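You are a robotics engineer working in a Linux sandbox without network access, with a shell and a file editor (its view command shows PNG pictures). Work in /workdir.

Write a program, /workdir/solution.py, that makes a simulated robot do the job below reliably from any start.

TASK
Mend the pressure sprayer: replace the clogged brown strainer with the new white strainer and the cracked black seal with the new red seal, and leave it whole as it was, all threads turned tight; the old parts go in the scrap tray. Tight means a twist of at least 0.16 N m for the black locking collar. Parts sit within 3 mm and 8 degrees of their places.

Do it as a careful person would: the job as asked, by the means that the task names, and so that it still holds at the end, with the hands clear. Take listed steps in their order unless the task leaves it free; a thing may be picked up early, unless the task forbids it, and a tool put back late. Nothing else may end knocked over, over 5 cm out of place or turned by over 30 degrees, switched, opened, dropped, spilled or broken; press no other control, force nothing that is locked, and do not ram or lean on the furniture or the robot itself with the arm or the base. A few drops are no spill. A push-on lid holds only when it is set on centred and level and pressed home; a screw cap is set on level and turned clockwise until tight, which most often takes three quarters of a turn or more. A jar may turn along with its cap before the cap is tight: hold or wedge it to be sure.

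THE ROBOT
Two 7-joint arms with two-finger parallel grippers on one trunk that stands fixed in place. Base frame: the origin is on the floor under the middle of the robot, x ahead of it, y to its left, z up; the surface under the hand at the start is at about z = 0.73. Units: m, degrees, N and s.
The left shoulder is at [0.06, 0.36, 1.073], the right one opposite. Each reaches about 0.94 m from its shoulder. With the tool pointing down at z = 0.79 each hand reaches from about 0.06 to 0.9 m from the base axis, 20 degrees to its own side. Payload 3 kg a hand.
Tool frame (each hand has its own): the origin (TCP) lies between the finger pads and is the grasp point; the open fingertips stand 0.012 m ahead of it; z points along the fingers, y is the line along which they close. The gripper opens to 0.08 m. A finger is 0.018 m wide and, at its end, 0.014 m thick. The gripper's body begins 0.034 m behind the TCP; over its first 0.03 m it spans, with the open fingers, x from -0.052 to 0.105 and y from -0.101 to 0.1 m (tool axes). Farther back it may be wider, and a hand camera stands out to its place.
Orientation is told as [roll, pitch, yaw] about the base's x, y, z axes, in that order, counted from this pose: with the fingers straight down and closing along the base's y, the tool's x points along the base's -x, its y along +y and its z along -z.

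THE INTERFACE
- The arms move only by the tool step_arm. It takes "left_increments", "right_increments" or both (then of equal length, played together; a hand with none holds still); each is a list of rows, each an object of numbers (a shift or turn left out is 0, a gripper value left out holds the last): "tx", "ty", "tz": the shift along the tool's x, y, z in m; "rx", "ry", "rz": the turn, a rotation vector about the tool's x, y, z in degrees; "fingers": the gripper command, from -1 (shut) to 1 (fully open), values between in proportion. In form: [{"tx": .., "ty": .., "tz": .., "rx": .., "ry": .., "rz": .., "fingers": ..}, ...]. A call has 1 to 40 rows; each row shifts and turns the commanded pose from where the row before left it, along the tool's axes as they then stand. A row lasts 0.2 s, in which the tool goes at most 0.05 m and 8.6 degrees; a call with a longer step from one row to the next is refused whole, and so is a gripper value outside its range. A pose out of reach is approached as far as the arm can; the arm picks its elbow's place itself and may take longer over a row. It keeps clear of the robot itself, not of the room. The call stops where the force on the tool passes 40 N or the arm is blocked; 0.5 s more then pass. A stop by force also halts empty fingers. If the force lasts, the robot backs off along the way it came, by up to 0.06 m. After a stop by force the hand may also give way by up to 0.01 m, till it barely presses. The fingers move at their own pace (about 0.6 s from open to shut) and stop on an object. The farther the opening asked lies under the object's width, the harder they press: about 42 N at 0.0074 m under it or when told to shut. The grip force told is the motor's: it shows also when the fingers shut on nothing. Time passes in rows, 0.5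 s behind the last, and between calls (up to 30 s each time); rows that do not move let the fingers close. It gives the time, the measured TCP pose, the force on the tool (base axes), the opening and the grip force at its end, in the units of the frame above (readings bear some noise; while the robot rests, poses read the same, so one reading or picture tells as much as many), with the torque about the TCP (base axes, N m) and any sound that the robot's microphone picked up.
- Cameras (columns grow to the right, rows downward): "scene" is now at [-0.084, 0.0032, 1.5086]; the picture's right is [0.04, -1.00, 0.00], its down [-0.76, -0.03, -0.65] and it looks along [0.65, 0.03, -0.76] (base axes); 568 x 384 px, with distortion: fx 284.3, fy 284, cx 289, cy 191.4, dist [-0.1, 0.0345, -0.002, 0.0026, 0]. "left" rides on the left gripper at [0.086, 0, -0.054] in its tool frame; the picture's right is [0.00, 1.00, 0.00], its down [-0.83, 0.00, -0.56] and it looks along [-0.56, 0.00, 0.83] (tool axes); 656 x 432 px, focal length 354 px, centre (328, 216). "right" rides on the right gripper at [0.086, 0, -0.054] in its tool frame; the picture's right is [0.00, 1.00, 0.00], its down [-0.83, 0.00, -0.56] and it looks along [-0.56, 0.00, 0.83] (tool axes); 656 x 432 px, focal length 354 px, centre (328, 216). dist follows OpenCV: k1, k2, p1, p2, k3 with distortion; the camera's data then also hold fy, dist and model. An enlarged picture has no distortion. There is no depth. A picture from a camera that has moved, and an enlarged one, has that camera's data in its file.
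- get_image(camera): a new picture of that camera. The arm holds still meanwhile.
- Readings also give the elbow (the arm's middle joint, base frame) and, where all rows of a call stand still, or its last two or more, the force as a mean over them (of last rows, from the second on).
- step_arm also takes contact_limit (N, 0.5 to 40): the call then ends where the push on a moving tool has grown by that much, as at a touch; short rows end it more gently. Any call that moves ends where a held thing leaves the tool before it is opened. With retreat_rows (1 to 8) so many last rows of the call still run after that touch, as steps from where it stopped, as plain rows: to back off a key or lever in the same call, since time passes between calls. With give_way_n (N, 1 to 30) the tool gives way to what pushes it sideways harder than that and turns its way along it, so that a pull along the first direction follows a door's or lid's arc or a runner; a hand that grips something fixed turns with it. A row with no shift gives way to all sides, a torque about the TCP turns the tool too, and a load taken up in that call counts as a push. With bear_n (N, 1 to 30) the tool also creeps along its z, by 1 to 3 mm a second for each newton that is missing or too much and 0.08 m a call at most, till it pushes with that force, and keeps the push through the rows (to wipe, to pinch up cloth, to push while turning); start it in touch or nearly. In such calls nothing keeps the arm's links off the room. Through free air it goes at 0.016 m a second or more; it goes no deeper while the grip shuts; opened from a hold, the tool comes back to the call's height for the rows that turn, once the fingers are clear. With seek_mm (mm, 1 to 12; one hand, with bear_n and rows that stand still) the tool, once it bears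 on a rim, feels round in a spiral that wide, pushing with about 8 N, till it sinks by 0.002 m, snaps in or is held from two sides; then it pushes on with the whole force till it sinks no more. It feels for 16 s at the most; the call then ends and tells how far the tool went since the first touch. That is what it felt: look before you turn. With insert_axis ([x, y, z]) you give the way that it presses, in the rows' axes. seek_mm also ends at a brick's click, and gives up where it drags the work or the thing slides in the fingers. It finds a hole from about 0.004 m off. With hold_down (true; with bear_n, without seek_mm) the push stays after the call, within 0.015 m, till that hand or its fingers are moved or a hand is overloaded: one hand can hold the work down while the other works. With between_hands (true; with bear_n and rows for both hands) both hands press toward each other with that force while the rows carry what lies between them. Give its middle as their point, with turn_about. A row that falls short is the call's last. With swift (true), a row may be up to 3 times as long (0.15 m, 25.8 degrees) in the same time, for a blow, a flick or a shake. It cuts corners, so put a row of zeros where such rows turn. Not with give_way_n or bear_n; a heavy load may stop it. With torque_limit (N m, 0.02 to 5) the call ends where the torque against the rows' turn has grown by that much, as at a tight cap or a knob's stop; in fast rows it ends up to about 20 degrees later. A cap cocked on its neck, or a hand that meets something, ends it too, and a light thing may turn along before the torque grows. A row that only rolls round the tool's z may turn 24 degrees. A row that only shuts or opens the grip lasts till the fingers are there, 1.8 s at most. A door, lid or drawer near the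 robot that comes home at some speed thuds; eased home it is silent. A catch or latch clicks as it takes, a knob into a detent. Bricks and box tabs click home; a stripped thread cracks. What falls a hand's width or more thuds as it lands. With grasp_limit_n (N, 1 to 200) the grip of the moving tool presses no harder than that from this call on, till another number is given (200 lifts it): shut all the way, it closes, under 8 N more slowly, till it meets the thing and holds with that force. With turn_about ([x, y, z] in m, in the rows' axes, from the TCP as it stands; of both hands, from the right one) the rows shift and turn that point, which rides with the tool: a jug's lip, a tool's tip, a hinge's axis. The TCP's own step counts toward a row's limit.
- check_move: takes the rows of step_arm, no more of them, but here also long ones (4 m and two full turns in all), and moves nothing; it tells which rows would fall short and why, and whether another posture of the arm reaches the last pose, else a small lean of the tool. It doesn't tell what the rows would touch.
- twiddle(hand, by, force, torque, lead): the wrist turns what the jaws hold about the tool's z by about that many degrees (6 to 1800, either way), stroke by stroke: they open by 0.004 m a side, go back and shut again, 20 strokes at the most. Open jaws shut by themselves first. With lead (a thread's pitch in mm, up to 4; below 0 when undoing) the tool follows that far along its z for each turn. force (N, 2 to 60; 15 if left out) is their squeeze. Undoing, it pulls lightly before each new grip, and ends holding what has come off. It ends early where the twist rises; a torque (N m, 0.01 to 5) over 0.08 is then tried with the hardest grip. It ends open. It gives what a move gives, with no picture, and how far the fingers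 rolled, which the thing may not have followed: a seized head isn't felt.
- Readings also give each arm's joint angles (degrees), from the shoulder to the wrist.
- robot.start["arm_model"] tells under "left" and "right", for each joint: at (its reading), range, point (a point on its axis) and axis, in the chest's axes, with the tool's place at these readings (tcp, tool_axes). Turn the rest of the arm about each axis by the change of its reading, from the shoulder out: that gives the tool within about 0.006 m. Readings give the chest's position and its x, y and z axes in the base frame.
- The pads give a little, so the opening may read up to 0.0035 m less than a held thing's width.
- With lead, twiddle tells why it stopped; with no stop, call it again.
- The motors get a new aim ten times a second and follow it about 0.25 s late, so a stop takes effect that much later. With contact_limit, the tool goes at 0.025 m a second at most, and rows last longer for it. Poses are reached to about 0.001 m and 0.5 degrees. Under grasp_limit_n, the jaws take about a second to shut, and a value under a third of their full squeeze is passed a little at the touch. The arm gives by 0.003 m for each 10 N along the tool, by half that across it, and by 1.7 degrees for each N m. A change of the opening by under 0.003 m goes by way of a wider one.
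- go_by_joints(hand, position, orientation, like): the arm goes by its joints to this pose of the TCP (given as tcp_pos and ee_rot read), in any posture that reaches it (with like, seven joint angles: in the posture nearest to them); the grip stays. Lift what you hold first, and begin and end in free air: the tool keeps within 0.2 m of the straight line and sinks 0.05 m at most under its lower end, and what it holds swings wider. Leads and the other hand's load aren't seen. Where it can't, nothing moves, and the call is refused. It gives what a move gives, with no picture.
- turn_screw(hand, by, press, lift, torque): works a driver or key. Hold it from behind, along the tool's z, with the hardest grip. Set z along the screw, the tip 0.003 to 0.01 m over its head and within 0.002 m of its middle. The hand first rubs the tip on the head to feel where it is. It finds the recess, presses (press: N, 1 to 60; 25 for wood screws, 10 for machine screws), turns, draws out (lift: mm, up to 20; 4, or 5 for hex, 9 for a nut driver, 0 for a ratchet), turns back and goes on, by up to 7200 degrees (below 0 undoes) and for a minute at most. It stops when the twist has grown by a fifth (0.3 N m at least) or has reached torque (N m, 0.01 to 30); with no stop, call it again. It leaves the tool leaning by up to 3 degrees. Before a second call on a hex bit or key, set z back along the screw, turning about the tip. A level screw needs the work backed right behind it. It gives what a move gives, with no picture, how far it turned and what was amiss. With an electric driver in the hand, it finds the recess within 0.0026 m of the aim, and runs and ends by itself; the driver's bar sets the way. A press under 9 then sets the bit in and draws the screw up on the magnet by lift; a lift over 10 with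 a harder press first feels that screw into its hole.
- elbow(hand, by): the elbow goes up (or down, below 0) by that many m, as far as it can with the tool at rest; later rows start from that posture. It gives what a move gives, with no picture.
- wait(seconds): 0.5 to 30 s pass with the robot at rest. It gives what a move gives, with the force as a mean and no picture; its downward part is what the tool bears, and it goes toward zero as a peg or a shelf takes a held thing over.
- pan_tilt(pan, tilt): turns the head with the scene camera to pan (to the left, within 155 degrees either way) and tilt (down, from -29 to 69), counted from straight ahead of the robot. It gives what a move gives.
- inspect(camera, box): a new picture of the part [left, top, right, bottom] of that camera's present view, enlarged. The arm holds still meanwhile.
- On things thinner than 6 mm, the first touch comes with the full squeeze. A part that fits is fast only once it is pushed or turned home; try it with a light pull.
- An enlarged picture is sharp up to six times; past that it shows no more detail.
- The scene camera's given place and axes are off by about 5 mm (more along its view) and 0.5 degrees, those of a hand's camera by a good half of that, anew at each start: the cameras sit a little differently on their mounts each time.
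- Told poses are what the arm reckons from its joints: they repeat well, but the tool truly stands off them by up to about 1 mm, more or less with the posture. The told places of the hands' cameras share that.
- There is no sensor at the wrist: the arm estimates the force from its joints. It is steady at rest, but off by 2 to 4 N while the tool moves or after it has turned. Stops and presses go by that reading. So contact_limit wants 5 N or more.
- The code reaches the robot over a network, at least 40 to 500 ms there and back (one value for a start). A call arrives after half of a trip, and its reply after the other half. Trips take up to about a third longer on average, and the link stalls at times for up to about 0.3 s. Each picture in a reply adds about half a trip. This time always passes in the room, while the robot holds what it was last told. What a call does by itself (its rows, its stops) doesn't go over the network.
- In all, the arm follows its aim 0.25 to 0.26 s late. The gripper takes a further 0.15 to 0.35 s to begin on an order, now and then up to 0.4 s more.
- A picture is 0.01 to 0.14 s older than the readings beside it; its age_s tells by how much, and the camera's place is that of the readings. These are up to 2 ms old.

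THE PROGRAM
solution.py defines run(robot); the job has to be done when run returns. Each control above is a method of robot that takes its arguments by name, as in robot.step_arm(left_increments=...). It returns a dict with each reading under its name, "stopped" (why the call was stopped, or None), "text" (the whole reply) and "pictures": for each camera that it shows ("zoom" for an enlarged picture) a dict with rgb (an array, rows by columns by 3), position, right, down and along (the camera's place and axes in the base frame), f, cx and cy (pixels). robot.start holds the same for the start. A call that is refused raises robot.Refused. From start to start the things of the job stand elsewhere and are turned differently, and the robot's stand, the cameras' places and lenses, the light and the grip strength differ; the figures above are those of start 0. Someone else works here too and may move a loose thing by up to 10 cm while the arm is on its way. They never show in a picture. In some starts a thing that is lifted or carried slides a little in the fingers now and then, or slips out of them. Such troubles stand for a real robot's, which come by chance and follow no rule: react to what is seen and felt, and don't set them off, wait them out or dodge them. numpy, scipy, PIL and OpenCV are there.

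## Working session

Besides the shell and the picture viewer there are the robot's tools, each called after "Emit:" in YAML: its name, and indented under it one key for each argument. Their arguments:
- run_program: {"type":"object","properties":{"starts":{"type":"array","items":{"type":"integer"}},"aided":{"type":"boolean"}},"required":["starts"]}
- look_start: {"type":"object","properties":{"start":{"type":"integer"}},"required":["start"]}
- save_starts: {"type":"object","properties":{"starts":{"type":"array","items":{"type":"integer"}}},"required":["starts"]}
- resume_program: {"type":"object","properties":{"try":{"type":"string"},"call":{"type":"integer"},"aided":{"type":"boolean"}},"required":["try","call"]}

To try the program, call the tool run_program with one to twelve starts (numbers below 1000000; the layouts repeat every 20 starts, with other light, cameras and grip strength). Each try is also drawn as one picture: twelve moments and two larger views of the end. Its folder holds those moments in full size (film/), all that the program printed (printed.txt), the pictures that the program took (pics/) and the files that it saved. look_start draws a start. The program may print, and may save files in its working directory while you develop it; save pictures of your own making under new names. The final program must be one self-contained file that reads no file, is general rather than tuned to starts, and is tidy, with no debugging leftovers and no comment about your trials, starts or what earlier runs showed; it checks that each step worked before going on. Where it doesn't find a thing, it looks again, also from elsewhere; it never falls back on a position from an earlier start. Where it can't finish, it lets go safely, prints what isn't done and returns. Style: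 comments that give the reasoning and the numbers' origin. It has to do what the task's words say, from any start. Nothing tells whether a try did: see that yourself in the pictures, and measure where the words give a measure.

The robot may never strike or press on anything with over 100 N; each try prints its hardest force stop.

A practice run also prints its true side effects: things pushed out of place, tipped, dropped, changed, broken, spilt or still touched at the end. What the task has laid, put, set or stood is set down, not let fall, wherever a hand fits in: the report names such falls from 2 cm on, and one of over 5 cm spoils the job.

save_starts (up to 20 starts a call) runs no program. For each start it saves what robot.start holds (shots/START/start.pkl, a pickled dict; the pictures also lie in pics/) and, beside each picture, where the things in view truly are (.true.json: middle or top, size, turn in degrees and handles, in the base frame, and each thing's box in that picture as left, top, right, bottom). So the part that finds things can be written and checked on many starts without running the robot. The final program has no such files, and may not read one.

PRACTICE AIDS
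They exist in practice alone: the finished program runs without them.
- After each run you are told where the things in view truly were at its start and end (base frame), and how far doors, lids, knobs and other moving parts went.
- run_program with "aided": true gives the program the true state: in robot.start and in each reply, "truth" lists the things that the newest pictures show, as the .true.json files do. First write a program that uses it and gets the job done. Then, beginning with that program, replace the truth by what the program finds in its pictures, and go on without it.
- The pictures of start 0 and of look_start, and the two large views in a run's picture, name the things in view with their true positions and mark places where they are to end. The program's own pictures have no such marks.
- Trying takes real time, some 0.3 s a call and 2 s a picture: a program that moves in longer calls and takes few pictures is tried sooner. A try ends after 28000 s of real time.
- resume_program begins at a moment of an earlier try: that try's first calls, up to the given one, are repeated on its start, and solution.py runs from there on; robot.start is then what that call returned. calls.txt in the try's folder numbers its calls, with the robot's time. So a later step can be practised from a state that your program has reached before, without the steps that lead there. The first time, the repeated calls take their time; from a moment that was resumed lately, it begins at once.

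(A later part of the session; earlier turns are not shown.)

```bash
cd /workdir && cat src/a_head.py src/b_shapes.py
```

```text
"""Mend the pressure sprayer: new strainer, new seal, old parts into the scrap tray.

The leaflet gives the stack on the tank's neck, from below: strainer, seal, pump, collar.
All four are turned parts, so one method finds them all: the edges of a solid of revolution
are fitted to the pictures. The fits have under a millimetre of play, so each hand's camera
is first calibrated on the sprayer, and each part is measured again as it sits in the fingers.

Units: m, degrees, N; tables of shapes are in mm.
"""
import contextlib
import functools
import itertools

import cv2
import numpy as np
from scipy import ndimage
from scipy.optimize import least_squares
from scipy.spatial.transform import Rotation

MM = 0.001
X, Y, UP = np.eye(3)


# ---------------------------------------------------------------------------- geometry

def unit(v):
    v = np.asarray(v, float)
    return v / np.maximum(np.linalg.norm(v, axis=-1, keepdims=True), 1e-12)


def spin(axis, degrees):
    """The matrix of a turn about an axis."""
    return Rotation.from_rotvec(unit(axis) * degrees, degrees=True).as_matrix()


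def rotvec(matrix):
    """The rotation vector of a matrix, in degrees."""
    return Rotation.from_matrix(matrix).as_rotvec(degrees=True)


def angle(a, b):
    return float(np.degrees(np.arccos(np.clip(unit(a) @ unit(b), -1, 1))))


def across(axis):
    """Two unit vectors square to the axis and to each other."""
    first = unit(np.cross(axis, X if abs(axis[0]) < 0.7 else Y))
    return first, np.cross(axis, first)


def swing(a, b):
    """The smallest turn that takes direction a to direction b."""
    normal = np.cross(a, b)
    return spin(normal if np.linalg.norm(normal) > 1e-9 else across(a)[0], angle(a, b))


def at_height(point, z):
    return np.array([point[0], point[1], z])


def apart(a, b):
    """The distance of two points as seen from above."""
    return float(np.hypot(a[0] - b[0], a[1] - b[1]))


class Pose:
    """Where a thing is: the middle of its foot and its axes (columns; z is its own 'up')."""

    def __init__(self, foot, axes=None):
        self.foot = np.array(foot, float)
        self.axes = np.eye(3) if axes is None else axes

    @property
    def up(self):
        return self.axes[:, 2]

    def at(self, height):
        return self.foot + self.up * height

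    def to_world(self, points):
        return points @ self.axes.T + self.foot

    def to_local(self, points):
        return (points - self.foot) @ self.axes

    def shifted(self, by):
        return Pose(self.foot + by, self.axes)

    def turned(self, turn, about):
        return Pose(about + turn @ (self.foot - about), turn @ self.axes)

    def inverse(self):
        return Pose(-self.foot @ self.axes, self.axes.T)

    def __matmul__(self, inner):
        return Pose(self.to_world(inner.foot), self.axes @ inner.axes)


class Turned:
    """A solid of revolution, given by its outline as (radius, height) in mm.

    The outline runs outward along the underside, up the outside and inward over the top.
    The corners listed in `faint` show no dependable line and are left out of the edges.
    """

    def __init__(self, outline, faint=()):
        self.outline = np.array(outline, float) * MM
        self.radius, self.height = self.outline.max(axis=0)
        self.middle = UP * (self.height + self.outline[:, 1].min()) / 2
        self.steps = np.roll(self.outline, -1, axis=0) - self.outline
        turn = np.linspace(0, 2 * np.pi, 48, endpoint=False)
        out = np.c_[np.cos(turn), np.sin(turn), 0 * turn]
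        rings = [r * out + z * UP for k, (r, z) in enumerate(self.outline) if r > 0 and k not in faint]
        self.rings = np.vstack(rings), np.tile(np.cross(UP, out), (len(rings), 1))

    def hides(self, points, eye):
        """Which points the solid hides from the eye: each ray is cut with each cone and disc."""
        ray = unit(eye - points)
        a = (ray[:, :2] ** 2).sum(1)[:, None]
        b = (ray[:, :2] * points[:, :2]).sum(1)[:, None]
        c = (points[:, :2] ** 2).sum(1)[:, None]
        z, rise = points[:, 2:], ray[:, 2:]
        (r0, z0), (dr, dz) = self.outline.T, self.steps.T
        flat = np.abs(dz) < 1e-9
        own = 0.7 * MM                      # a cut nearer than this is the point's own surface
        with np.errstate(all="ignore"):
            t = (z0 - z) / rise
            share = (np.sqrt(a * t * t + 2 * b * t + c) - r0) / dr
            hit = flat & (t > own) & (share >= 0) & (share <= 1)
            start, slope = r0 + dr / dz * (z - z0), dr / dz * rise
            qa, qb, qc = a - slope ** 2, b - start * slope, c - start ** 2
            for sign in (-1, 1):
                t = (-qb + sign * np.sqrt(qb * qb - qa * qc)) / qa
                share = (z + t * rise - z0) / dz
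                hit |= ~flat & (t > own) & (share >= 0) & (share <= 1)
        return hit.any(axis=1)

    def edges(self, eye):
        """Points and directions of the corner lines and silhouettes that the eye sees."""
        points, directions = [self.rings[0]], [self.rings[1]]
        far, bearing = np.hypot(eye[0], eye[1]) + 1e-9, np.arctan2(eye[1], eye[0])
        for (r, z), (dr, dz) in zip(self.outline, self.steps):
            if dz < 3 * MM:
                continue
            grazing = (r + dr / dz * (eye[2] - z)) / far
            if abs(grazing) < 1:
                count = int(np.ceil(dz / (3 * MM)))
                share = (np.arange(count)[:, None] + 0.5) / count
                for turn in bearing + np.arccos(grazing) * np.array([-1, 1]):
                    out = np.array([np.cos(turn), np.sin(turn), 0])
                    points.append((r + dr * share) * out + (z + dz * share) * UP)
                    directions.append(np.tile(unit(dr * out + dz * UP), (count, 1)))
        points, directions = np.vstack(points), np.vstack(directions)
        seen = ~self.hides(points, eye)
        return points[seen], directions[seen]

    def skin(self, low=-1.0, high=1.0, spacing=5 * MM):
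        """Points spread over the surface between two heights."""
        points = []
        for corner, step in zip(self.outline, self.steps):
            count = round(np.linalg.norm(step) / spacing + 0.2)
            for r, z in corner + step * (np.arange(count)[:, None] + 0.5) / max(count, 1):
                if r > 0 and low <= z <= high:
                    turn = np.linspace(0, 2 * np.pi, max(4, int(2 * np.pi * r / spacing)), endpoint=False)
                    points.append(np.c_[r * np.cos(turn), r * np.sin(turn), z + 0 * turn])
        return np.vstack(points)

    def lowest(self, pose):
        """The height of the solid's lowest point."""
        r, z = self.outline.T
        return pose.foot[2] + (z * pose.up[2] - r * np.hypot(*pose.up[:2])).min()


class Frame:
    """A thing known by straight edges, given as pairs of end points in mm."""

    def __init__(self, lines, spacing):
        points, directions = [], []
        for a, b in np.array(lines, float) * MM:
            count = int(np.linalg.norm(b - a) / spacing) + 1
            points.append(a + (b - a) * (np.arange(count)[:, None] + 0.5) / count)
            directions.append(np.tile(unit(b - a), (count, 1)))
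        self.lines = np.vstack(points), np.vstack(directions)
        self.middle = self.lines[0].mean(axis=0)

    def edges(self, _eye):
        return self.lines


# ---------------------------------------------------------------------------- the things
# Shapes as measured on enlarged pictures, with the 46 mm of the flanges for a scale.

NECK = Turned([(0, -20), (23, -20), (23, 0), (20.5, 0), (19.5, -1.5), (19.5, -19), (0, -19)], faint=(1, 5))
TANK = Turned([(0, -176), (44, -176), (44, -30), (23, -20), (23, 0), (19.5, 0), (19.5, -170), (0, -170)])
STRAINER = Turned([(0, 0), (16.7, 0), (18.5, 1.6), (18.5, 75), (23, 75), (23, 85), (17.5, 85), (16.5, 84),
                   (16.5, 2), (0, 2)], faint=(3, 8))
SEAL = Turned([(14, 0), (16, 0), (16, 4), (23, 4), (23, 12), (15, 12), (14, 11)], faint=(2,))
PUMP_TOP = [(13.6, 99), (5, 99), (5, 106), (14, 106), (15.5, 107.4), (15.5, 123), (12.6, 126), (0, 126)]
PUMP = Turned([(0, 0), (11.5, 0), (13.5, 2), (13.5, 78), (23, 78), (23, 81), (13.6, 81)] + PUMP_TOP,
              faint=(3, 6, 8, 9, 10))
COLLAR = Turned([(24.5, 0), (28.4, 0), (28.4, 37.2), (16.6, 37.2), (16.6, 32), (24.5, 32)], faint=(4, 5))
# The tight collar with the pump that stands out of it.
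HEAD = Turned([(0, 0), (28.4, 0), (28.4, 37.2), (16.6, 37.2), (16.6, 32), (13.6, 32)]
              + [(r, z - 49.1) for r, z in PUMP_TOP], faint=(4, 5, 7, 8, 9))
HEAD_SEAT = -10.9 * MM          # its foot against the neck's rim
PITCH = 4 * MM                  # of the collar's thread
THREAD = 10 * MM                # its length: two and a half turns

# The repair board, counted from the point of its top under the tank's axis.
NECK_HEIGHT = 176 * MM
BOARD_THICKNESS = 8 * MM
BOARD_CORNERS = np.array([(-160, -310, 0), (140, -310, 0), (140, 310, 0), (-160, 310, 0)])
BOARD = Frame(list(zip(BOARD_CORNERS, np.roll(BOARD_CORNERS, 1, axis=0))), 10 * MM)
STAND = Turned([(0, 0), (18, 0), (18, 45), (15, 45), (15, 1), (0, 1)], faint=(4,))      # the tube for the pump
STAND_PLACE = np.array([75, 175, 0]) * MM
# Boxes (low and high corner): tank, its corner stops, handle, wand, the pump's tube and a low ring.
FIXTURES = np.array([[(-46, -46, 0), (46, 46, 152)], [(-56, -56, 0), (56, 56, 25)],
                     [(-10, -93, 0), (10, 0, 165)], [(-9, 0, 0), (9, 107, 170)],
                     [(57, 157, 0), (93, 193, 45)], [(53, -197, 0), (97, -153, 16)]]) * MM
WALL = -0.69                    # the room's wall, to the right of the table
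TALLEST = 0.26                  # over the board: the leaflet's top; nothing on the table is higher

# The leaflet, an A3 card that leans back by 27 degrees, from the middle of its lower edge.
LEAFLET_CORNERS = np.array([(0, -210, 0), (0, 210, 0), (135, 210, 265), (135, -210, 265)])
LEAFLET = Frame(list(zip(LEAFLET_CORNERS, np.roll(LEAFLET_CORNERS, 1, axis=0))), 10 * MM)
LEAFLET_FACE = np.linspace(*np.linspace(LEAFLET_CORNERS[[0, 3]], LEAFLET_CORNERS[[1, 2]], 120, axis=1), 60).reshape(-1, 3) * MM

# The scrap tray, from the middle of its underside: the straight parts of its rim, its floor and walls.
TRAY = Frame([[(-72, s * y, 30), (72, s * y, 30)] for s in (-1, 1) for y in (57, 60)]
             + [[(s * x, -47, 30), (s * x, 47, 30)] for s in (-1, 1) for x in (82, 85)], 4 * MM)
TRAY_BOXES = np.array([[(-85, -60, 0), (85, 60, 4)], [(-85, -60, 0), (85, -55, 30)], [(-85, 55, 0), (85, 60, 30)],
                       [(-85, -60, 0), (-80, 60, 30)], [(80, -60, 0), (85, 60, 30)]]) * MM

# Colours as ranges of log(red / green), log(green / blue) and log(brightness), each less the
# board's own value in the same camera; that takes out the light and the camera's cast.
COLOURS = {"board": ((-0.05, 0.05), (-0.08, 0.1), (-1.6, 0.4)),
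           "table": ((0.18, 0.36), (0.0, 0.24), (-2.5, -0.5)),
           "red": ((0.55, 3), (-0.2, 0.6), (-2.5, 1)),
           "yellow": ((0.05, 0.45), (0.55, 4), (-2.5, 1)),
           "brown": ((0.3, 0.6), (0.27, 0.7), (-2.5, 0.4)),
           "black": ((0.03, 0.2), (-0.15, 0.2), (-3, 0.4)),
           "white": ((0.04, 0.2), (-0.12, 0.12), (-0.6, 1.5))}


class Part:
    """A loose part of the sprayer. Lengths are given in mm, heights from the part's foot.

    `tinted`: the height from which up it shows its colour. `lying`: its tilt on its side.
    `seat`: its foot's height over the neck's rim when it is in place.
    `rim`: the radius at which it is held from the top; the fingertips then reach down to `deep`,
    or to `shallow` where it sits on a part as wide as itself.
    `holds`: heights and radii at which it can be held from any other side.
    """

    def __init__(self, name, colour, shape, tinted, lying, seat, rim, deep, shallow, holds):
        self.name, self.colour, self.shape = name, colour, shape
        self.seat, self.rim, self.deep, self.shallow = seat * MM, rim * MM, deep * MM, shallow * MM
        self.holds = np.array(holds) * MM
        self.skin, self.tint = shape.skin(), shape.skin(low=tinted * MM)
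        self.attitudes = [np.eye(3), spin(X, 180)] + [spin(UP, a) @ spin(X, lying) for a in range(0, 360, 10)]
        self.pose = None                    # where it was last seen at rest
        self.handled = False


def strainer(name, colour):
    return Part(name, colour, STRAINER, 75, 86.5, -75, 23, 72, 77, [(15, 18.5), (30, 18.5), (45, 18.5)])


def seal(name, colour):
    return Part(name, colour, SEAL, 0, 90, 6, 23, 2, 6, [(8, 23)])


def pump():
    return Part("pump", "yellow", PUMP, 107, 83, -60, 15.5, 102, 102, [(35, 13.5), (55, 13.5)])


def collar():
    return Part("collar", "black", COLLAR, 0, 90, -10.9, 28.4, 23.5, 23.5, [(10, 28.4)])


def box_points(boxes, spacing):
    """Points spread over the faces of boxes."""
    points = []
    for low, high in boxes:
        lines = [np.linspace(a, b, int((b - a) / spacing) + 2) for a, b in zip(low, high)]
        grid = np.stack(np.meshgrid(*lines), axis=-1).reshape(-1, 3)
        points.append(grid[((grid == low) | (grid == high)).any(axis=1)])
    return np.vstack(points)


def box_distance(boxes, points):
    """The least distance between boxes and points."""
    outside = np.maximum(np.maximum(boxes[:, None, 0] - points, points - boxes[:, None, 1]), 0)
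    return np.linalg.norm(outside, axis=2).min()
```

```bash
cd /workdir && cat src/f_job.py | head -420
```

```text
# ---------------------------------------------------------------------------- finding things

TABLE = 0.73                    # about; the calibration finds the true height
TRIES = 8                       # at any one step


class Scout:
    """Moves the hands about the work place and finds things with the cameras."""

    def __init__(self, robot, parts):
        self.head, self.left, self.right = Head(robot), Hand(robot, "left"), Hand(robot, "right")
        self.bench = Bench(Pose([0.5, 0, TABLE + BOARD_THICKNESS]), parts)
        self.setbacks = 0                   # in the present step

    def other(self, hand):
        return self.left if hand is self.right else self.right

    def nearer_hand(self, point):
        return min(self.left, self.right, key=lambda hand: apart(hand.shoulder, point))

    def may_take(self, hand, pose):
        """Whether a pose seems in reach, with hand and wrist (0.11 m in radius) off the wall and the parked hand."""
        other, body = self.other(hand), np.array([pose.at(-0.07), hand.wrist(pose)])
        parked = np.array([other.home.at(-0.12), other.wrist(other.home)])
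        return (hand.may_reach(pose) and self.bench.board.to_local(body)[:, 1].min() > WALL + 0.15
                and np.linalg.norm(body - parked[:, None], axis=2).min() > 0.26
                and all(apart(body[1], place) > 0.04 for place in hand.barred))

    def clear_height(self, hand, pose, straight=False):
        """How high a pose must be to clear all things; going straight over the board, a load has only the sprayer to clear."""
        bench, level = self.bench, Pose(np.zeros(3), pose.axes)
        under = tallest = bench.board.foot[2] + TALLEST
        if straight and bench.on_board(pose.foot, -0.04):
            under = max([bench.neck.foot[2]] + [p.pose.foot[2] + p.shape.height for p in bench.stack()])
        fingers, body = (level.to_world(box_points(boxes, 1))[:, 2].min() for boxes in np.split(hand_boxes(WIDE_OPEN), [4]))
        load = hand.part.shape.lowest(level @ hand.grip) if hand.part else 0.0
        return max(under - min(load, fingers), tallest - body) + 0.02

    def reaches(self, hand, goal, room=None):
        """Whether the arm can come down to a pose without flipping its wrist, and with room for the forearm."""
        low = hand.posture(goal)
        if low is None or room and room.clearance(hand.arm.forearm(low)) < Arm.RADIUS + 6 * MM:
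            return False
        high = hand.posture(Pose(at_height(goal.foot, max(goal.foot[2], self.clear_height(hand, goal))), goal.axes))
        return high is not None and abs(high[4] - low[4]) < 60

    def transit(self, hand, goal):
        """Up, across and down. A load that keeps its attitude is carried straight, low and slowly."""
        straight = hand.part is not None and angle(hand.aim.up, goal.up) < 30
        height = max(self.clear_height(hand, pose, straight) for pose in (hand.aim, goal))
        risen, above = (Pose(at_height(pose.foot, max(pose.foot[2], height)), pose.axes) for pose in (hand.aim, goal))
        if straight:
            hand.go(risen, above, goal, pace=0.025)
        else:
            hand.go(risen)
            hand.fly(above)
            hand.go(goal)

    def park(self, hand):
        if np.linalg.norm(hand.aim.foot - hand.home.foot) > 0.02:
            self.transit(hand, hand.home)

    def travel(self, hand, goal):
        self.park(self.other(hand))
        self.transit(hand, goal)

    def look_down(self, hand, point, aside=np.zeros(3)):
        """Aim the hand's camera at a point from 0.45 m over the board, as near to `aside` of it as the arm gets."""
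        place = at_height(point + aside, self.bench.board.foot[2] + 0.45)
        for short in np.arange(0, 1, 0.1):
            eye = place + short * at_height(hand.shoulder + [0.42, -0.2 * hand.side, 0] - place, 0)
            # The camera looks 34 degrees off the tool's axis, so the tool leans nearly as far the other way.
            attitudes = [swing(-UP, point - eye) @ tool_axes(yaw) @ spin(Y, 30) for yaw in range(0, 360, 15)]
            poses = [Pose(eye - axes @ hand.mount.foot, axes) for axes in attitudes]
            poses = [pose for pose in poses if angle(pose.up, -UP) < 36 and self.may_take(hand, pose)]
            for pose in sorted(poses, key=hand.roll_to):
                if self.reaches(hand, pose):
                    self.travel(hand, pose)
                    return

    def survey(self, hand, centre, without=None):
        """The free room around a point. Each view leaves shadows and glare, so it takes three, or nine on a second try."""
        views, sides = [], [(0.09, 180), (0.09, 300), (0.09, 60)]
        for distance, side in sides + [(0.25, side) for side in range(90, 450, 60) if self.setbacks]:
            self.look_down(hand, centre, distance * spin(UP, side) @ X)
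            views.append(hand.look(centre, WHOLE))
            hand.green = views[-1].green = self.bench.green_in(views[-1])
        return Room(self.bench, views, centre, without)

    def find_sprayer(self):
        """Find the sprayer by its yellow knob; the true one, unlike its pictures, has the board around it."""
        bench, rise = self.bench, NECK_HEIGHT + HEAD_SEAT
        for pan in (None, 30, -30):
            if pan:
                self.head.turn(pan, 48)
            view = self.head.look(self.head.whole.on_plane(self.head.whole.centre, TABLE)[0], 1.0)
            _, _, sizes, middles = cv2.connectedComponentsWithStats(np.uint8(view.mask("yellow")))
            found = []
            for knob in view.on_plane(middles[1:][sizes[1:, 4] > 10], bench.board.foot[2] + rise + 0.068):
                guess = Pose(at_height(knob, bench.board.foot[2] + rise))
                score, head = best_match([view], HEAD, [guess], lattice((0.02, 0.02, 0), 2 * MM), 2 * MM)
                boards = [Pose(head.at(-rise), spin(UP, yaw)) for yaw in range(-45, 46)]
                framed, board = best_match([view], BOARD, boards, lattice((9 * MM, 9 * MM, 0), 3 * MM), 3 * MM)
                found.append((score + framed, head, board))
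            for _, head, board in best_first(found)[:3]:
                close = self.head.look(head.to_world(HEAD.middle), 0.2)
                score, head = best_match([close], HEAD, [head], lattice((6 * MM, 6 * MM, 0), MM), MM)
                if score > 0.35:
                    board = Fit([view], BOARD, board, 5 * MM, (0, 0, 2), reach=4 * MM).pose
                    bench.board = Pose(head.at(-rise), board.axes)
                    self.head.green = bench.green_in(view)
                    bench.see_leaflet(view)
                    return
        raise Trouble("the sprayer was not found")

    def calibrate(self, hand):
        """Find how the hand's camera truly sits, and give the sprayer's head as this arm reckons it.

        Half a turn of the hand shows the error across the tool, a lean that along it, and a far
        view that of the camera's axes.
        """
        head = self.bench.neck.shifted(UP * HEAD_SEAT)
        yaw = hand.bearing(head.foot)
        sights = []
        for turn, lean, place in ((0, 0, (0.05, 0, -0.17)), (0, 0, (0, 0, -0.075)),
                                  (180, 0, (0, 0, -0.075)), (60, -38, (0, 0, -0.095))):
            middle = head.to_world(HEAD.middle)
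            axes = tool_axes(yaw - hand.side * (turn - 20)) @ spin(Y, lean)
            self.travel(hand, Pose(middle + axes @ place, axes))
            view = hand.look(middle, 0.11 if sights else 0.16)
            reach = 0.014 if sights else 0.04
            shifts = lattice((reach, reach, 0.01), 2 * MM) @ view.camera.axes.T
            fit = Fit([view], HEAD, best_match([view], HEAD, [head], shifts, 1.2 * MM)[1], 0.01, 0)
            if fit.share < 0.4:
                raise Mishap(f"the {hand.name} camera does not see the sprayer")
            if not sights:
                head = fit.pose
                hand.green = self.bench.green_in(hand.look(middle, WHOLE))
            sure = np.linalg.inv(np.linalg.inv(fit.weight) + np.eye(3) * (0.2 * MM) ** 2)     # with the arm's own noise
            sights.append((hand.pose, view.camera.to_local(fit.pose.to_world(HEAD.middle)), np.linalg.cholesky(sure).T))

        def mount(x):
            return hand.mount @ Pose(x[:3], Rotation.from_rotvec(x[3:6]).as_matrix())

        def misses(x):
            seen = [weight @ ((tool @ mount(x)).to_world(point) - x[6:]) for tool, point, weight in sights]
            return np.concatenate(seen + [x[:3] / (4 * MM), x[3:6] / np.radians(0.25)])      # the mount's stated errors

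        x = least_squares(misses, np.r_[np.zeros(6), head.to_world(HEAD.middle)], x_scale=MM).x
        if np.abs(misses(x)).max() > 8:
            raise Mishap(f"the {hand.name} camera's views of the sprayer disagree")
        hand.mount = mount(x)
        return x[6:] - HEAD.middle

    def get_bearings(self):
        """Find the sprayer, and make both arms agree on where it is."""
        self.park(self.left)
        self.park(self.right)
        self.find_sprayer()
        self.left.arm.wall = self.right.arm.wall = self.bench.board.foot[1] + WALL
        main = self.nearer_hand(self.bench.neck.foot)
        second = self.calibrate(self.other(main))
        self.bench.board.foot = second - UP * (NECK_HEIGHT + HEAD_SEAT)
        difference = self.calibrate(main) - second
        self.bench.board.foot += difference
        self.other(main).offset += difference
        self.other(main).aim = self.other(main).aim.shifted(difference)

    def find_tray(self):
        """Find the tray from above: where it was, or else over either half of the board."""
        bench, hand = self.bench, self.nearer_hand(self.bench.neck.foot)
        halves = [bench.board.to_world(np.array([x, y, 0])) for x in (-0.05, 0.05) for y in (-0.18, 0.18)]
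        for place in ([bench.tray.foot] if bench.tray else []) + halves:
            self.look_down(hand, place)
            if bench.see_tray(hand.look(place, 0.3 if bench.tray else 0.45)):
                return
        raise Trouble("the scrap tray was not found")

    def guesses(self, part):
        """Where a part may be: where it was, where the scene camera has it, then where the hands see it."""
        bench, doubtful = self.bench, []
        last, part.pose = part.pose, None
        if last:
            yield last
        for camera, x, y in ([(self.head, 0.05, y) for y in (-0.25, 0.25)]
                             + [(None, x, y) for x in (0.13, -0.1) for y in (-0.05, -0.35, 0.25)]):
            place = bench.board.to_world(np.array([x, y, 0]))
            if camera:
                self.park(self.left)
                self.park(self.right)
                view = camera.look(place, 0.46)
            else:
                hand = self.nearer_hand(place)
                self.look_down(hand, place)
                view = hand.look(place, WHOLE)
            view.green = bench.green_in(view)
            for attitudes in (part.attitudes[:1], part.attitudes[1:]):
                found = bench.spot(view, part, attitudes)
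                yield from [pose for score, pose in found[:3] if score > 0.5]
                doubtful += found
        yield from [pose for score, pose in best_first(doubtful)[:25] if score > 0.25]

    def look_for(self, hand, part, guess):
        """A part's pose at or around a guess, or None. Two views have to agree on it.

        From above little hides it; from the side, past the tank rather than over it, its tilt shows.
        """
        bench, middle = self.bench, guess.to_world(part.shape.middle)

        def shown(view, near, reach):       # among the clutter, other things match by up to 0.45
            return recognise([view], part, near, reach, (10, 20), bench.solids(), either_end=True, least=0.5)

        self.look_down(hand, middle)
        above = hand.look(middle, 0.24)
        seen = shown(above, guess, (0.02, 0.02, 0))
        for _, near in [] if seen else bench.spot(above, part, part.attitudes)[:3]:
            seen = seen or shown(above, near, (4 * MM, 4 * MM, 0))
        if not seen:
            return None
        middle = seen.to_world(part.shape.middle)
        aside = 0.24 * unit(np.cross(UP, middle - bench.neck.foot))
        aside *= np.sign(aside @ (hand.shoulder - middle))
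        for turn in (0, 180, 90, 270):
            self.look_down(hand, middle, spin(UP, turn) @ aside)
            pose = shown(hand.look(middle, 0.15), seen, (6 * MM, 6 * MM, 0.012))
            if pose:
                return pose
        return None

    def find(self, part):
        """Find a loose part; gives the hand that saw it."""
        tried = []
        for guess in self.guesses(part):
            middle = guess.to_world(part.shape.middle)
            if all(apart(middle, place) > 0.03 for place in tried):
                tried.append(middle)
                hand = self.nearer_hand(middle)
                part.pose = self.look_for(hand, part, guess)
                if part.pose:
                    return hand
        raise Mishap(f"the {part.name} was not found")


# ---------------------------------------------------------------------------- handling parts

class Handler(Scout):
    """Picks parts up, passes them from hand to hand and puts them down."""

    def choose(self, hand, room, options, suits=lambda option: True):
        """The best of options (cost, tool pose, points in the tool's axes, ...) that the arm reaches.

        Clearance counts up to 15 mm, less the cost; 2 mm is the least that the survey can vouch for.
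        After setbacks chance has a say, so that what went wrong is not just done again.
        """
        ranked, chance = [], np.random.default_rng(self.setbacks)
        for option in options:
            cost, pose, points = option[:3]
            clearance = min(room.clearance(pose.to_world(points)), room.clearance(hand.wrist(pose)[None]) - Arm.RADIUS)
            if clearance > 2 * MM and self.may_take(hand, pose):
                cost += MM * (0.01 * hand.twist(pose) + max(self.setbacks - 1, 0) * chance.random())
                ranked.append((min(clearance, 15 * MM) - cost, option))
        ranked = (option for _, option in best_first(ranked) if suits(option))
        return next((o for o in itertools.islice(ranked, 300) if self.reaches(hand, o[1], room)), None)

    def grasps(self, part):
        """The ways to take a loose part, as (cost, tool pose, the hand's points, radius held)."""
        up = part.pose.up
        frame = Pose(part.pose.foot, swing(UP, up) @ spin(UP, np.degrees(np.arctan2(up[1], up[0]))))     # y is level
        for turn in range(0, 360, 15):
            grips = [(0.25 * MM * abs(lean) + 0.8 * abs(off), top_grip(part.deep, lean, turn).shifted(spin(UP, turn) @ X * off), part.rim)
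                     for lean in range(-25, 26, 5) for off in (-4 * MM, 0, 4 * MM)]
            grips += [(10 * MM, grip_at(height, lean, turn), radius)
                      for height, radius in part.holds for lean in range(30, 331, 10)]
            for cost, grip, radius in grips:
                pose, width = frame @ grip, opening(radius)
                tilt = angle(pose.up, -UP)
                if tilt < 58:
                    points = pose.to_world(np.vstack([hand_points(width), hand_points(2 * radius)]))
                    rise = max(0.0, (self.bench.floor(points) - points[:, 2]).max() + 2 * MM)
                    pose = pose.shifted(UP * rise)
                    if rise < 8.5 * MM and box_distance(hand_boxes(width), pose.to_local(frame.to_world(part.skin))) > 3 * MM:
                        yield cost + rise + 0.1 * MM * tilt, pose, hand_points(width), radius

    def meetings(self, giver, part, grip, radius):
        """Poses (giver's, taker's) in which the other hand can take a part by its top, the easiest first."""
        taker, giving = self.other(giver), grip.inverse()
        points = giving.to_world(np.vstack([hand_points(2 * radius), hand_points(opening(radius))]))
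        boxes = np.vstack([hand_boxes(2 * part.rim)[:4], hand_boxes(opening(part.rim))])
        takes = [top_grip(part.deep, 0, turn) for turn in range(0, 360, 15)]
        takes = [(min(box_distance(boxes, take.to_local(points)), 0.01), take) for take in takes]

        def strain(hand, pose):         # 1 is about the limit; easiest is to point half down, half at the other hand
            return max(angle(pose.up, [0.2, -hand.side, -1]) / 55, hand.twist(pose) / 140)

        # Between the shoulders and over the board, high enough for a hand on its side to clear all things.
        place = np.array([max(self.bench.neck.foot[0] - 0.08, 0.45), 0, self.bench.board.foot[2] + TALLEST + 0.1])
        found = []
        for tilt, aside, roll in itertools.product(range(0, 91, 15), (-25, 0, 25), range(0, 360, 15)):
            axes = spin(UP, aside) @ spin(X, -taker.side * tilt) @ spin(UP, roll)
            pose = Pose(place - axes @ part.shape.middle, axes)
            effort = strain(giver, pose @ giving)
            for gap, take in takes if effort < 1 else ():
                if gap > 3 * MM and strain(taker, pose @ take) < 1:
                    found.append((effort ** 2 + strain(taker, pose @ take) ** 2 - 50 * gap, pose @ giving, pose @ take))
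        return [pair for _, *pair in sorted(found, key=lambda item: item[0])]

    def plan_grasp(self, part, room, to_fit):
        """The hand, its pose and the radius held. A part to be fitted is taken by its top, or to suit a handover."""
        nearer, grasps = self.nearer_hand(part.pose.foot), list(self.grasps(part))
        for choosy, hand in itertools.product((to_fit, False), (nearer, self.other(nearer))):
            def suits(option):
                grip = option[1].inverse() @ part.pose
                return not choosy or from_top(grip) or self.meetings(hand, part, grip, option[3])
            choice = self.choose(hand, room, grasps, suits)
            if choice:
                return hand, choice[1], choice[3]
        raise Mishap(f"no hand can get at the {part.name}")

    def pick_up(self, part, to_fit):
        """Find a loose part and take it; gives the hand that holds it."""
        hand = self.find(part)
        room, others = self.survey(hand, part.pose.to_world(part.shape.middle), part), self.bench.solids(part)
        for _ in range(3):
            hand, pose, radius = self.plan_grasp(part, room, to_fit)
            hand.open(opening(radius))
            self.travel(hand, pose.shifted(UP * 0.045))
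            # A last look from close by: it is more exact, and the part may have been moved meanwhile.
            planned = part.pose
            close = hand.look(planned.to_world(part.shape.middle), part.shape.height + 0.07)
            seen = recognise([close], part, planned, [8 * MM] * 3, (8, 16), others, either_end=True)
            if not seen:
                raise Mishap(f"the {part.name} is no longer where it was")
            part.pose = seen
            held_at = UP * planned.to_local(pose.foot)[2]
            correction = part.pose.to_world(held_at) - planned.to_world(held_at)
            if np.linalg.norm(correction) < 5 * MM and angle(part.pose.up, planned.up) < 4:
                break
        pose = pose.turned(swing(planned.up, part.pose.up), pose.foot).shifted(np.maximum(correction, [-1, -1, -MM]))
        hand.go(pose.shifted(UP * 0.04))
        if hand.feel(-UP * 0.04, slow=0) > 4 * MM or not hand.shut(radius):
            hand.open(opening(radius))
            raise Mishap(f"the fingers did not close on the {part.name}")
        hand.hold(part, part.pose)
        return hand

    def hand_over(self, giver):
        """Let the other hand take the held part by its top; gives that hand, or None if they cannot meet."""
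        taker, part = self.other(giver), giver.part
        for give, take in self.meetings(giver, part, giver.grip, giver.held_width / 2)[:60:3]:
            ready = take.shifted(-take.up * 0.1)
            if self.reaches(giver, give) and self.reaches(taker, ready) and self.reaches(taker, take):
                break
        else:
            return None
        self.travel(giver, give)
        taker.open(opening(part.rim))
        taker.fly(ready)
        taker.go(take.shifted(-take.up * 0.04))
        planned = give @ giver.grip
        view = taker.look(planned.to_world(part.shape.middle), part.shape.height + 0.06)
        giver.rest()
        view.blinds += [(giver.pose, low, high) for low, high in hand_boxes(giver.width)]
        seen = recognise([view], part, planned, [0.01] * 3, (8, 16)) or planned
        take = Pose(seen.foot, swing(planned.up, seen.up) @ planned.axes) @ planned.inverse() @ take
        taker.go(take.shifted(-take.up * 0.03))
        taken = taker.feel(take.up * 0.03, slow=0) < 4 * MM and taker.shut(part.rim)
        if taken:
            giver.release()
            taker.hold(part, seen)
        else:
            taker.open(opening(part.rim))
        free = giver if taken else taker
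        free.go(free.aim.shifted(-free.aim.up * 0.09))
        free.fly(free.home)
        return taker if taken else None

    def look_at_grip(self, hand):
        """A view of the held part and of what is just under it."""
        shape, held = hand.part.shape, hand.aim @ hand.grip
        view = hand.look(held.at(0.6 * shape.height - 0.015), 0.095 + 0.3 * shape.height)
        hand.check_grip(view)
        return view

    def put_down(self, hand, room, spots):
        """Set the held part down on the freest of the spots, as it lay or stood."""
        part = hand.part
        points = np.vstack([hand_points(round(hand.width + 14 * MM, 3)), hand.grip.to_world(part.skin)])
        poses = [hand.resting(spin(UP, turn) @ hand.aim.axes, np.zeros(3)) for turn in range(0, 360, 15)]
        choice = self.choose(hand, room, [(cost, pose.shifted(spot), points, spot) for cost, spot in spots for pose in poses])
        if not choice:
            raise Trouble(f"there is no room to put the {part.name} down")
        _, pose, _, spot = choice
        self.travel(hand, pose.shifted(UP * 0.035))         # over the tray's rim, should that have been moved
        self.look_at_grip(hand)
        if self.bench.in_tray(spot):
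            hiding = self.bench.solids() + [(part.shape, hand.pose @ hand.grip)]
            fit = Fit([hand.look(spot, WHOLE)], TRAY, self.bench.tray, 2 * MM, (0, 0, 2), hiding, grade=0.6 * MM)
            if fit.count > 20 and fit.share < 0.25:
                raise Mishap("the tray is no longer where it was")
        hand.go(hand.resting(hand.aim.axes, spot + UP * 0.03))
        if hand.feel(-UP * 0.032, limit=7) > 8 * MM:
            hand.go(hand.aim.shifted(UP * 0.02))
            raise Mishap(f"something is in the way of the {part.name}")
        hand.release()
        hand.go(hand.aim.shifted(UP * 0.04), pace=0.015)

    def set_aside(self, hand, room=None):
        """Put the held part on a free place on the hand's own side of the board."""
        middle = self.side_of_board(hand)
        spots = middle + lattice((0.09, 0.07, 0), 0.02)
        spots = spots[self.bench.on_board(spots, 0.045) & ~self.bench.in_tray(spots)]
        self.put_down(hand, room or self.survey(hand, middle), [(0.02 * apart(s, middle), s) for s in spots])

    def side_of_board(self, hand):
        return self.bench.board.to_world(np.array([-0.03, 0.2 * hand.side, 0]))

    def lower_into(self, hand, mouth, pose, others, seat, hover):
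        """Lower the held part along the axis of a thing (shape `mouth` at `pose`) until its foot is at height `seat`.

        Both are measured in one picture, so what error the camera still has drops out.
```

```bash
cd /workdir && sed -n 420,760p src/f_job.py
```

```text
        Both are measured in one picture, so what error the camera still has drops out.
        """
        part, axes = hand.part, tool_axes(hand.bearing(pose.foot))
        self.travel(hand, hand.resting(axes, pose.at(mouth.height + hover)))
        for gap in (hover, 6 * MM):
            hand.go(hand.resting(axes, pose.at(mouth.height + gap)))
            view = self.look_at_grip(hand)
            hiding = others + [(part.shape, hand.pose @ hand.grip)]
            # The rims are rings within rings, so a search can land a ring off; the expected place competes with it.
            _, found = best_match([view], mouth, [pose], lattice((6 * MM, 6 * MM, 0), MM), 0.7 * MM, hiding)
            fits = [Fit([view], mouth, guess, (MM, MM, 0.3 * MM), 0, hiding) for guess in (pose, found)]
            fit = fits[1] if fits[1].share > fits[0].share + 0.1 else fits[0]
            if fit.share > 0.4:
                pose = fit.pose
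            elif gap == hover:
                self.set_aside(hand)
                raise Mishap(f"the place for the {part.name} is not in sight")
        start = hand.resting(axes, pose.at(mouth.height + 3 * MM))
        if not self.peck(hand, start, pose.foot[2] + mouth.height + 4 * MM - seat):
            hand.go(start.shifted(UP * hover), pace=0.015)
            raise Mishap(f"the {part.name} did not go in")
        hand.release()

    @staticmethod
    def peck(hand, start, depth):
        """Go down by `depth`; False if the part will not.

        The play is about as small as the servos' error, 0.5 mm. Where the part catches, it is
        lifted off and tried a little to one side. Fingertips that reach under its rim land first,
        a few mm early; it then sinks home by itself.
        """
        height, bottom = start.foot[2], start.foot[2] - depth
        for nudge in [0 * X] + [0.8 * MM * spin(UP, side) @ X for side in (0, 120, 240, 60, 180, 300)]:
            hand.go(Pose(at_height(start.foot + nudge, height), start.axes))
            entry = min(9 * MM, height - bottom)
            hand.feel(-UP * entry, slow=entry)
            if not hand.stopped and hand.aim.foot[2] > bottom + MM:
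                hand.feel(UP * (bottom - hand.aim.foot[2]), slow=8 * MM)
            if hand.pose.foot[2] < bottom + 10 * MM:
                return True
            height = hand.pose.foot[2] + 4 * MM
        return False


def from_top(grip):
    """Whether a part is held so nearly along its axis that the hand can fit it."""
    return angle(grip.up, -UP) < 26


# ---------------------------------------------------------------------------- the job

class Job(Handler):
    """The repair, step by step. Each step looks at how things stand first, so it can be tried again."""

    STROKE = 270                # degrees: what the last joint gives with a margin
    TIGHT = 0.45                # N m: the 0.16 asked for, and twice the reading's noise of 0.15
    DRIFT = 0.006               # N m: so much the torque reading may change with each degree that the wrist rolls

    def __init__(self, robot):
        self.old_strainer, self.new_strainer = strainer("old strainer", "brown"), strainer("new strainer", "white")
        self.old_seal, self.new_seal = seal("old seal", "black"), seal("new seal", "red")
        self.pump, self.collar = pump(), collar()
        self.order = [self.new_strainer, self.new_seal, self.pump, self.collar]
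        super().__init__(robot, [self.old_strainer, self.old_seal] + self.order)

    def steps(self):
        return [("find the sprayer", self.find_whole_sprayer),
                ("take off the collar", self.take_off_collar),
                ("take out the pump", self.take_out_pump),
                ("scrap the old seal", lambda: self.scrap(self.old_seal)),
                ("scrap the old strainer", lambda: self.scrap(self.old_strainer)),
                ("fit the new strainer", lambda: self.install(self.new_strainer)),
                ("fit the new seal", lambda: self.install(self.new_seal)),
                ("put back the pump", lambda: self.install(self.pump)),
                ("put back the collar", lambda: self.install(self.collar)),
                ("tighten the collar", self.tighten),
                ("check the scrap tray", self.check_tray)]

    @property
    def main(self):
        """The hand that works at the sprayer."""
        return self.nearer_hand(self.bench.neck.foot)

    def holder(self, part):
        return next((hand for hand in (self.left, self.right) if hand.part is part), None)

    def find_whole_sprayer(self):
        self.get_bearings()
        for part in (self.old_strainer, self.old_seal, self.pump, self.collar):
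            part.pose = self.bench.seat(part)

    def hover(self, hand, top):
        """Bring the hand to 45 mm over the top of the sprayer."""
        pose = Pose(top + UP * 0.045, tool_axes(hand.bearing(top)))
        if apart(hand.aim.foot, top) < 0.01:
            hand.go(Pose(at_height(hand.aim.foot, pose.foot[2]), hand.aim.axes), pose, pace=0.02)
        else:
            self.travel(hand, pose)

    def see_on_tank(self, hand, part, rise=0.0):
        """Look whether a part sits on the tank, well or badly; the hand stays over it."""
        bench = self.bench
        guess = bench.seat(part).shifted(UP * rise)
        top = guess.at(part.shape.height)
        self.hover(hand, top)
        view = hand.look(top - UP * 0.015, 0.11)
        others = bench.solids(part)
        seen = recognise([view], part, guess.shifted(UP * 2 * MM), (4 * MM, 4 * MM, 8 * MM), (8,), others)
        if seen:
            # One view leaves the depth open by some 2 mm; so if the proper place explains it as well, that is taken.
            free = Fit([view], part.shape, seen, MM, 1, others, reach=MM)
            proper = Fit([view], part.shape, guess, (MM, MM, 0.2 * MM), 0, others)
            if proper.score + proper.share > free.score + free.share - 0.18:
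                seen = proper.pose
        if seen or part in bench.stack():
            part.pose = seen
        return seen is not None

    def top_of_tank(self):
        """The uppermost thing on the tank, as (shape, upright pose, what may hide it)."""
        bench, stack = self.bench, self.bench.stack()
        if not stack:
            return NECK, bench.neck, []
        shape = stack[-1].shape
        return shape, Pose(stack[-1].pose.at(shape.height) - UP * shape.height), bench.solids(stack[-1])

    def lift_off(self, hand, part):
        """Take the part that the hand has just seen on the tank straight up and off it."""
        top = part.pose.at(part.shape.height)
        pose = Pose(top - UP * (part.shape.height - part.shallow - FINGERTIP), hand.aim.axes)
        hand.open(opening(part.rim))
        hand.go(pose.shifted(UP * 0.03))
        if hand.feel(-UP * 0.03, slow=0) > 3 * MM or not hand.shut(part.rim):
            hand.open(opening(part.rim))
            raise Mishap(f"the fingers did not close on the {part.name}")
        hand.hold(part, part.pose)
        shape, under, others = self.top_of_tank()
        hand.go(pose.shifted(UP * (under.foot[2] + shape.height + 0.025 - (pose @ hand.grip).foot[2])), pace=0.012)
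        view = self.look_at_grip(hand)
        if Fit([view], shape, under, MM, 1, others + [(part.shape, hand.pose @ hand.grip)]).share < 0.25:
            hand.feel(pose.foot - hand.aim.foot)
            hand.release()
            raise Mishap(f"what was under the {part.name} came along with it")

    def collar_rise(self, hand):
        """How far the collar stands over its tight place, seen from between the open fingers."""
        part = self.collar
        view = hand.look(part.pose.at(0.025), 0.11)
        guess, others = Pose(part.pose.foot), self.bench.solids(part)
        _, guess = best_match([view], COLLAR, [guess], lattice((2 * MM, 2 * MM, 5 * MM), MM), 0.7 * MM, others)
        fit = Fit([view], COLLAR, guess, (MM, MM, 2 * MM), 1, others)
        if fit.share < 0.4:
            raise Mishap("the collar is not in sight")
        part.pose = fit.pose
        return part.pose.foot[2] - self.bench.seat(part).foot[2]

    def wind_back(self, hand, way):
        """Open the fingers around the collar and roll back for a stroke; `way` is 1 to undo, -1 to tighten.

        The pump's knob is under the palm, so the hand stays 2 mm higher than where they would touch.
        """
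        lowest = at_height(self.collar.pose.at(COLLAR.height), self.bench.seat(self.pump).foot[2] + PUMP.height - PALM + 2 * MM)
        hand.open(opening(self.collar.rim))
        above = lowest + UP * 4 * MM
        upright, back = tool_axes(hand.angles(hand.aim)[2]), tool_axes(hand.easy_yaw(above) - way * self.STROKE / 2)
        hand.go(Pose(at_height(above, hand.aim.foot[2]), upright), Pose(above, upright), Pose(above, back), pace=0.015, roll=23)
        return Pose(lowest, hand.aim.axes)

    def turn_collar(self, hand, start, degrees, travel, **options):
        """Grip the collar and turn it, following the thread by `travel`; False if the turn was stopped."""
        hand.go(start, pace=2 * MM)
        if not hand.shut(self.collar.rim, squeeze=35):
            raise Mishap("the fingers did not close on the collar")
        return hand.move(start.turned(spin(UP, degrees), start.foot).shifted(UP * travel), **options)

    def unscrew(self, hand):
        """Undo the collar; ends holding it, lifted clear of its thread."""
        for _ in range(8):
            start = self.wind_back(hand, 1)
            needed = (THREAD - self.collar_rise(hand)) / PITCH * 360
            degrees = np.clip(needed + 130, 60, self.STROKE)        # 130 to spare: the height is good to a third of a turn
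            # A collar that has only just caught its thread does not turn backward, and is not forced to.
            limit = self.TIGHT + self.DRIFT * np.clip(needed + 40, 0, degrees)
            self.turn_collar(hand, start, degrees, PITCH * degrees / 360, roll=14, torque_limit=float(limit))
            risen = self.collar.pose.shifted(hand.aim.foot - start.foot)
            self.collar.pose = risen
            if degrees > needed + 60:
                # The tank is so light that it would come along unfelt, so watch the pump during a short lift.
                hand.go(hand.aim.shifted(UP * 7 * MM), pace=3 * MM)
                view = hand.look(self.pump.pose.at(0.1), 0.09)
                rises = np.arange(-1, 9)[:, None] * UP * MM
                scores = match([view], PUMP, self.pump.pose, rises, 0.7 * MM, [(COLLAR, risen.shifted(UP * 7 * MM))])
                if rises[scores.argmax(), 2] < 3.5 * MM:
                    hand.hold(self.collar, risen.shifted(UP * 7 * MM))
                    return
                hand.feel(-UP * 7 * MM)
        raise Trouble("the collar does not come off")

    def take_off_collar(self):
        hand, room = self.main, None
        if not hand.part:
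            if not self.see_on_tank(hand, self.collar, THREAD / 2):
                return          # it has slipped and lies somewhere; it is looked for when it is needed
            room = self.survey(hand, self.side_of_board(hand))
            self.travel(hand, Pose(self.collar.pose.at(0.09), tool_axes(hand.bearing(self.collar.pose.foot))))
            self.unscrew(hand)
            hand.go(hand.aim.shifted(UP * 0.07), pace=0.012)        # straight up off the pump
        self.set_aside(hand, room)

    def take_out_pump(self):
        hand = self.main
        if not hand.part:
            if not self.see_on_tank(hand, self.pump):
                return
            self.lift_off(hand, self.pump)
        self.lower_into(hand, STAND, self.bench.stand, [], self.bench.stand.foot[2], 0.025)

    def scrap(self, part):
        """Take an old part off the tank, or from where it has fallen, and set it down in the tray."""
        bench, hand = self.bench, self.holder(part)
        self.find_tray()
        room = self.survey(hand or self.main, bench.tray.foot)
        may_be_on_tank = part in bench.stack() or not (part.pose or self.new_strainer.handled)
        if not hand and may_be_on_tank and self.see_on_tank(self.main, part):
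            hand = self.main
            self.lift_off(hand, part)
        if not hand and self.is_scrapped(part):
            return
        hand = hand or self.pick_up(part, to_fit=False)
        # The seal goes a little toward one end, which leaves the other to the strainer.
        places = lattice((0.051, 0.021, 0), 0.01) + UP * TRAY_BOXES[0, 1, 2]
        wanted = X * (-0.02 if part is self.old_seal else 0.04)
        self.put_down(hand, room, [(0.05 * apart(place, wanted), bench.tray.to_world(place)) for place in places])
        if not self.is_scrapped(part):
            raise Mishap(f"the {part.name} is not in the tray")

    def is_scrapped(self, part):
        """Look whether an old part lies in the tray."""
        bench, seen = self.bench, None
        self.find_tray()
        if part.pose:
            view = self.main.look(part.pose.to_world(part.shape.middle), 0.16)
            seen = recognise([view], part, part.pose, (6 * MM, 6 * MM, 0), (8,), bench.solids(part))
        if not seen:
            self.find(part)
        return bench.in_tray(part.pose.to_world(part.skin)).all()

    def check_tray(self):
        for part in (self.old_seal, self.old_strainer):
            if self.holder(part) or not self.is_scrapped(part):
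                self.scrap(part)

    def install(self, part):
        """Put a part on the tank, the collar on top of its thread, and see that it sits right."""
        hand, rise = self.holder(part), THREAD if part is self.collar else 0.0
        if part.handled and not hand:
            if self.see_on_tank(self.main, part, rise):
                if self.sits(part, rise):
                    return
                hand = self.main
                self.lift_off(hand, part)
            elif part is not self.order[0]:
                self.install(self.order[self.order.index(part) - 1])       # a fall may have knocked that one off
        hand = hand or self.pick_up(part, to_fit=True)
        part.handled = True
        if not from_top(hand.grip):
            taker = self.hand_over(hand)
            if not taker:
                self.set_aside(hand)
                raise Mishap(f"the {part.name} could not be taken by its top")
            hand = taker
        # The collar hides more of what is under it, so it is measured from higher up.
        hover = 0.045 if part is self.collar else 0.025
        self.lower_into(hand, *self.top_of_tank(), self.bench.seat(part).foot[2] + rise, hover)
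        if not (self.see_on_tank(hand, part, rise) and self.sits(part, rise)):
            raise Mishap(f"the {part.name} does not sit right")

    def sits(self, part, rise):
        """Whether a part was seen in its place; a seal that rides on its spigot stands 2 mm high and leans 4 degrees."""
        miss = part.pose.at(part.shape.height) - self.bench.seat(part).at(part.shape.height + rise)
        return np.hypot(*miss[:2]) < 3 * MM and miss[2] < 1.5 * MM and angle(part.pose.up, UP) < 2.5

    def tighten(self):
        """Screw the collar down until, at its tight height, it stops a fresh turn at once.

        Long strokes end 75 degrees short of the thread's end, as judged by the collar's height.
        The rest goes in short, slow ones, over which the torque reading has little room to drift.
        """
        hand, tight, short = self.main, False, 45
        self.hover(hand, self.collar.pose.at(COLLAR.height))
        for _ in range(14):
            lowest = self.wind_back(hand, -1)
            rise = self.collar_rise(hand)
            if tight and rise < 1.2 * MM:
                return
            degrees = float(np.clip(rise / PITCH * 360 - 75, short, self.STROKE))
            travel = np.clip(rise, 0, PITCH * degrees / 360)
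            self.turn_collar(hand, lowest.shifted(UP * travel), -degrees, -travel, roll=12 if degrees > short else 4,
                             torque_limit=self.TIGHT + self.DRIFT * (degrees - short))
            tight = "torque" in hand.stopped and hand.roll_to(lowest) < 15
            self.collar.pose = self.collar.pose.shifted(-UP * travel)
        raise Trouble("the collar does not get tight")

    def attempt(self, step):
        """Do a step, again after each mishap."""
        for self.setbacks in range(TRIES):
            try:
                return step()
            except Mishap as mishap:
                print(f"Setback: {mishap}.")
        raise Trouble(f"{TRIES} tries went wrong")

    def clear_hands(self):
        """Put down what is still held, and take both hands away from the work."""
        for hand in (self.left, self.right):
            with contextlib.suppress(Mishap, Trouble):
                if hand.part:
                    self.set_aside(hand)
            with contextlib.suppress(Mishap):
                if hand.part:
                    hand.feel(UP * (self.bench.board.foot[2] - hand.aim.foot[2]))
                    hand.release()
            if hand.width < WIDE_OPEN - 0.01:
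                hand.open(hand.width + 14 * MM)
            with contextlib.suppress(Mishap):
                self.park(hand)


def run(robot):
    job = Job(robot)
    steps = job.steps()
    try:
        while steps:
            job.attempt(steps[0][1])
            steps.pop(0)
        print("The sprayer is mended and the old parts are in the scrap tray.")
    except (Trouble, robot.Refused) as trouble:
        print(f"Stopped: {trouble}. Not done: {', '.join(name for name, _ in steps)}.")
    job.clear_hands()
```

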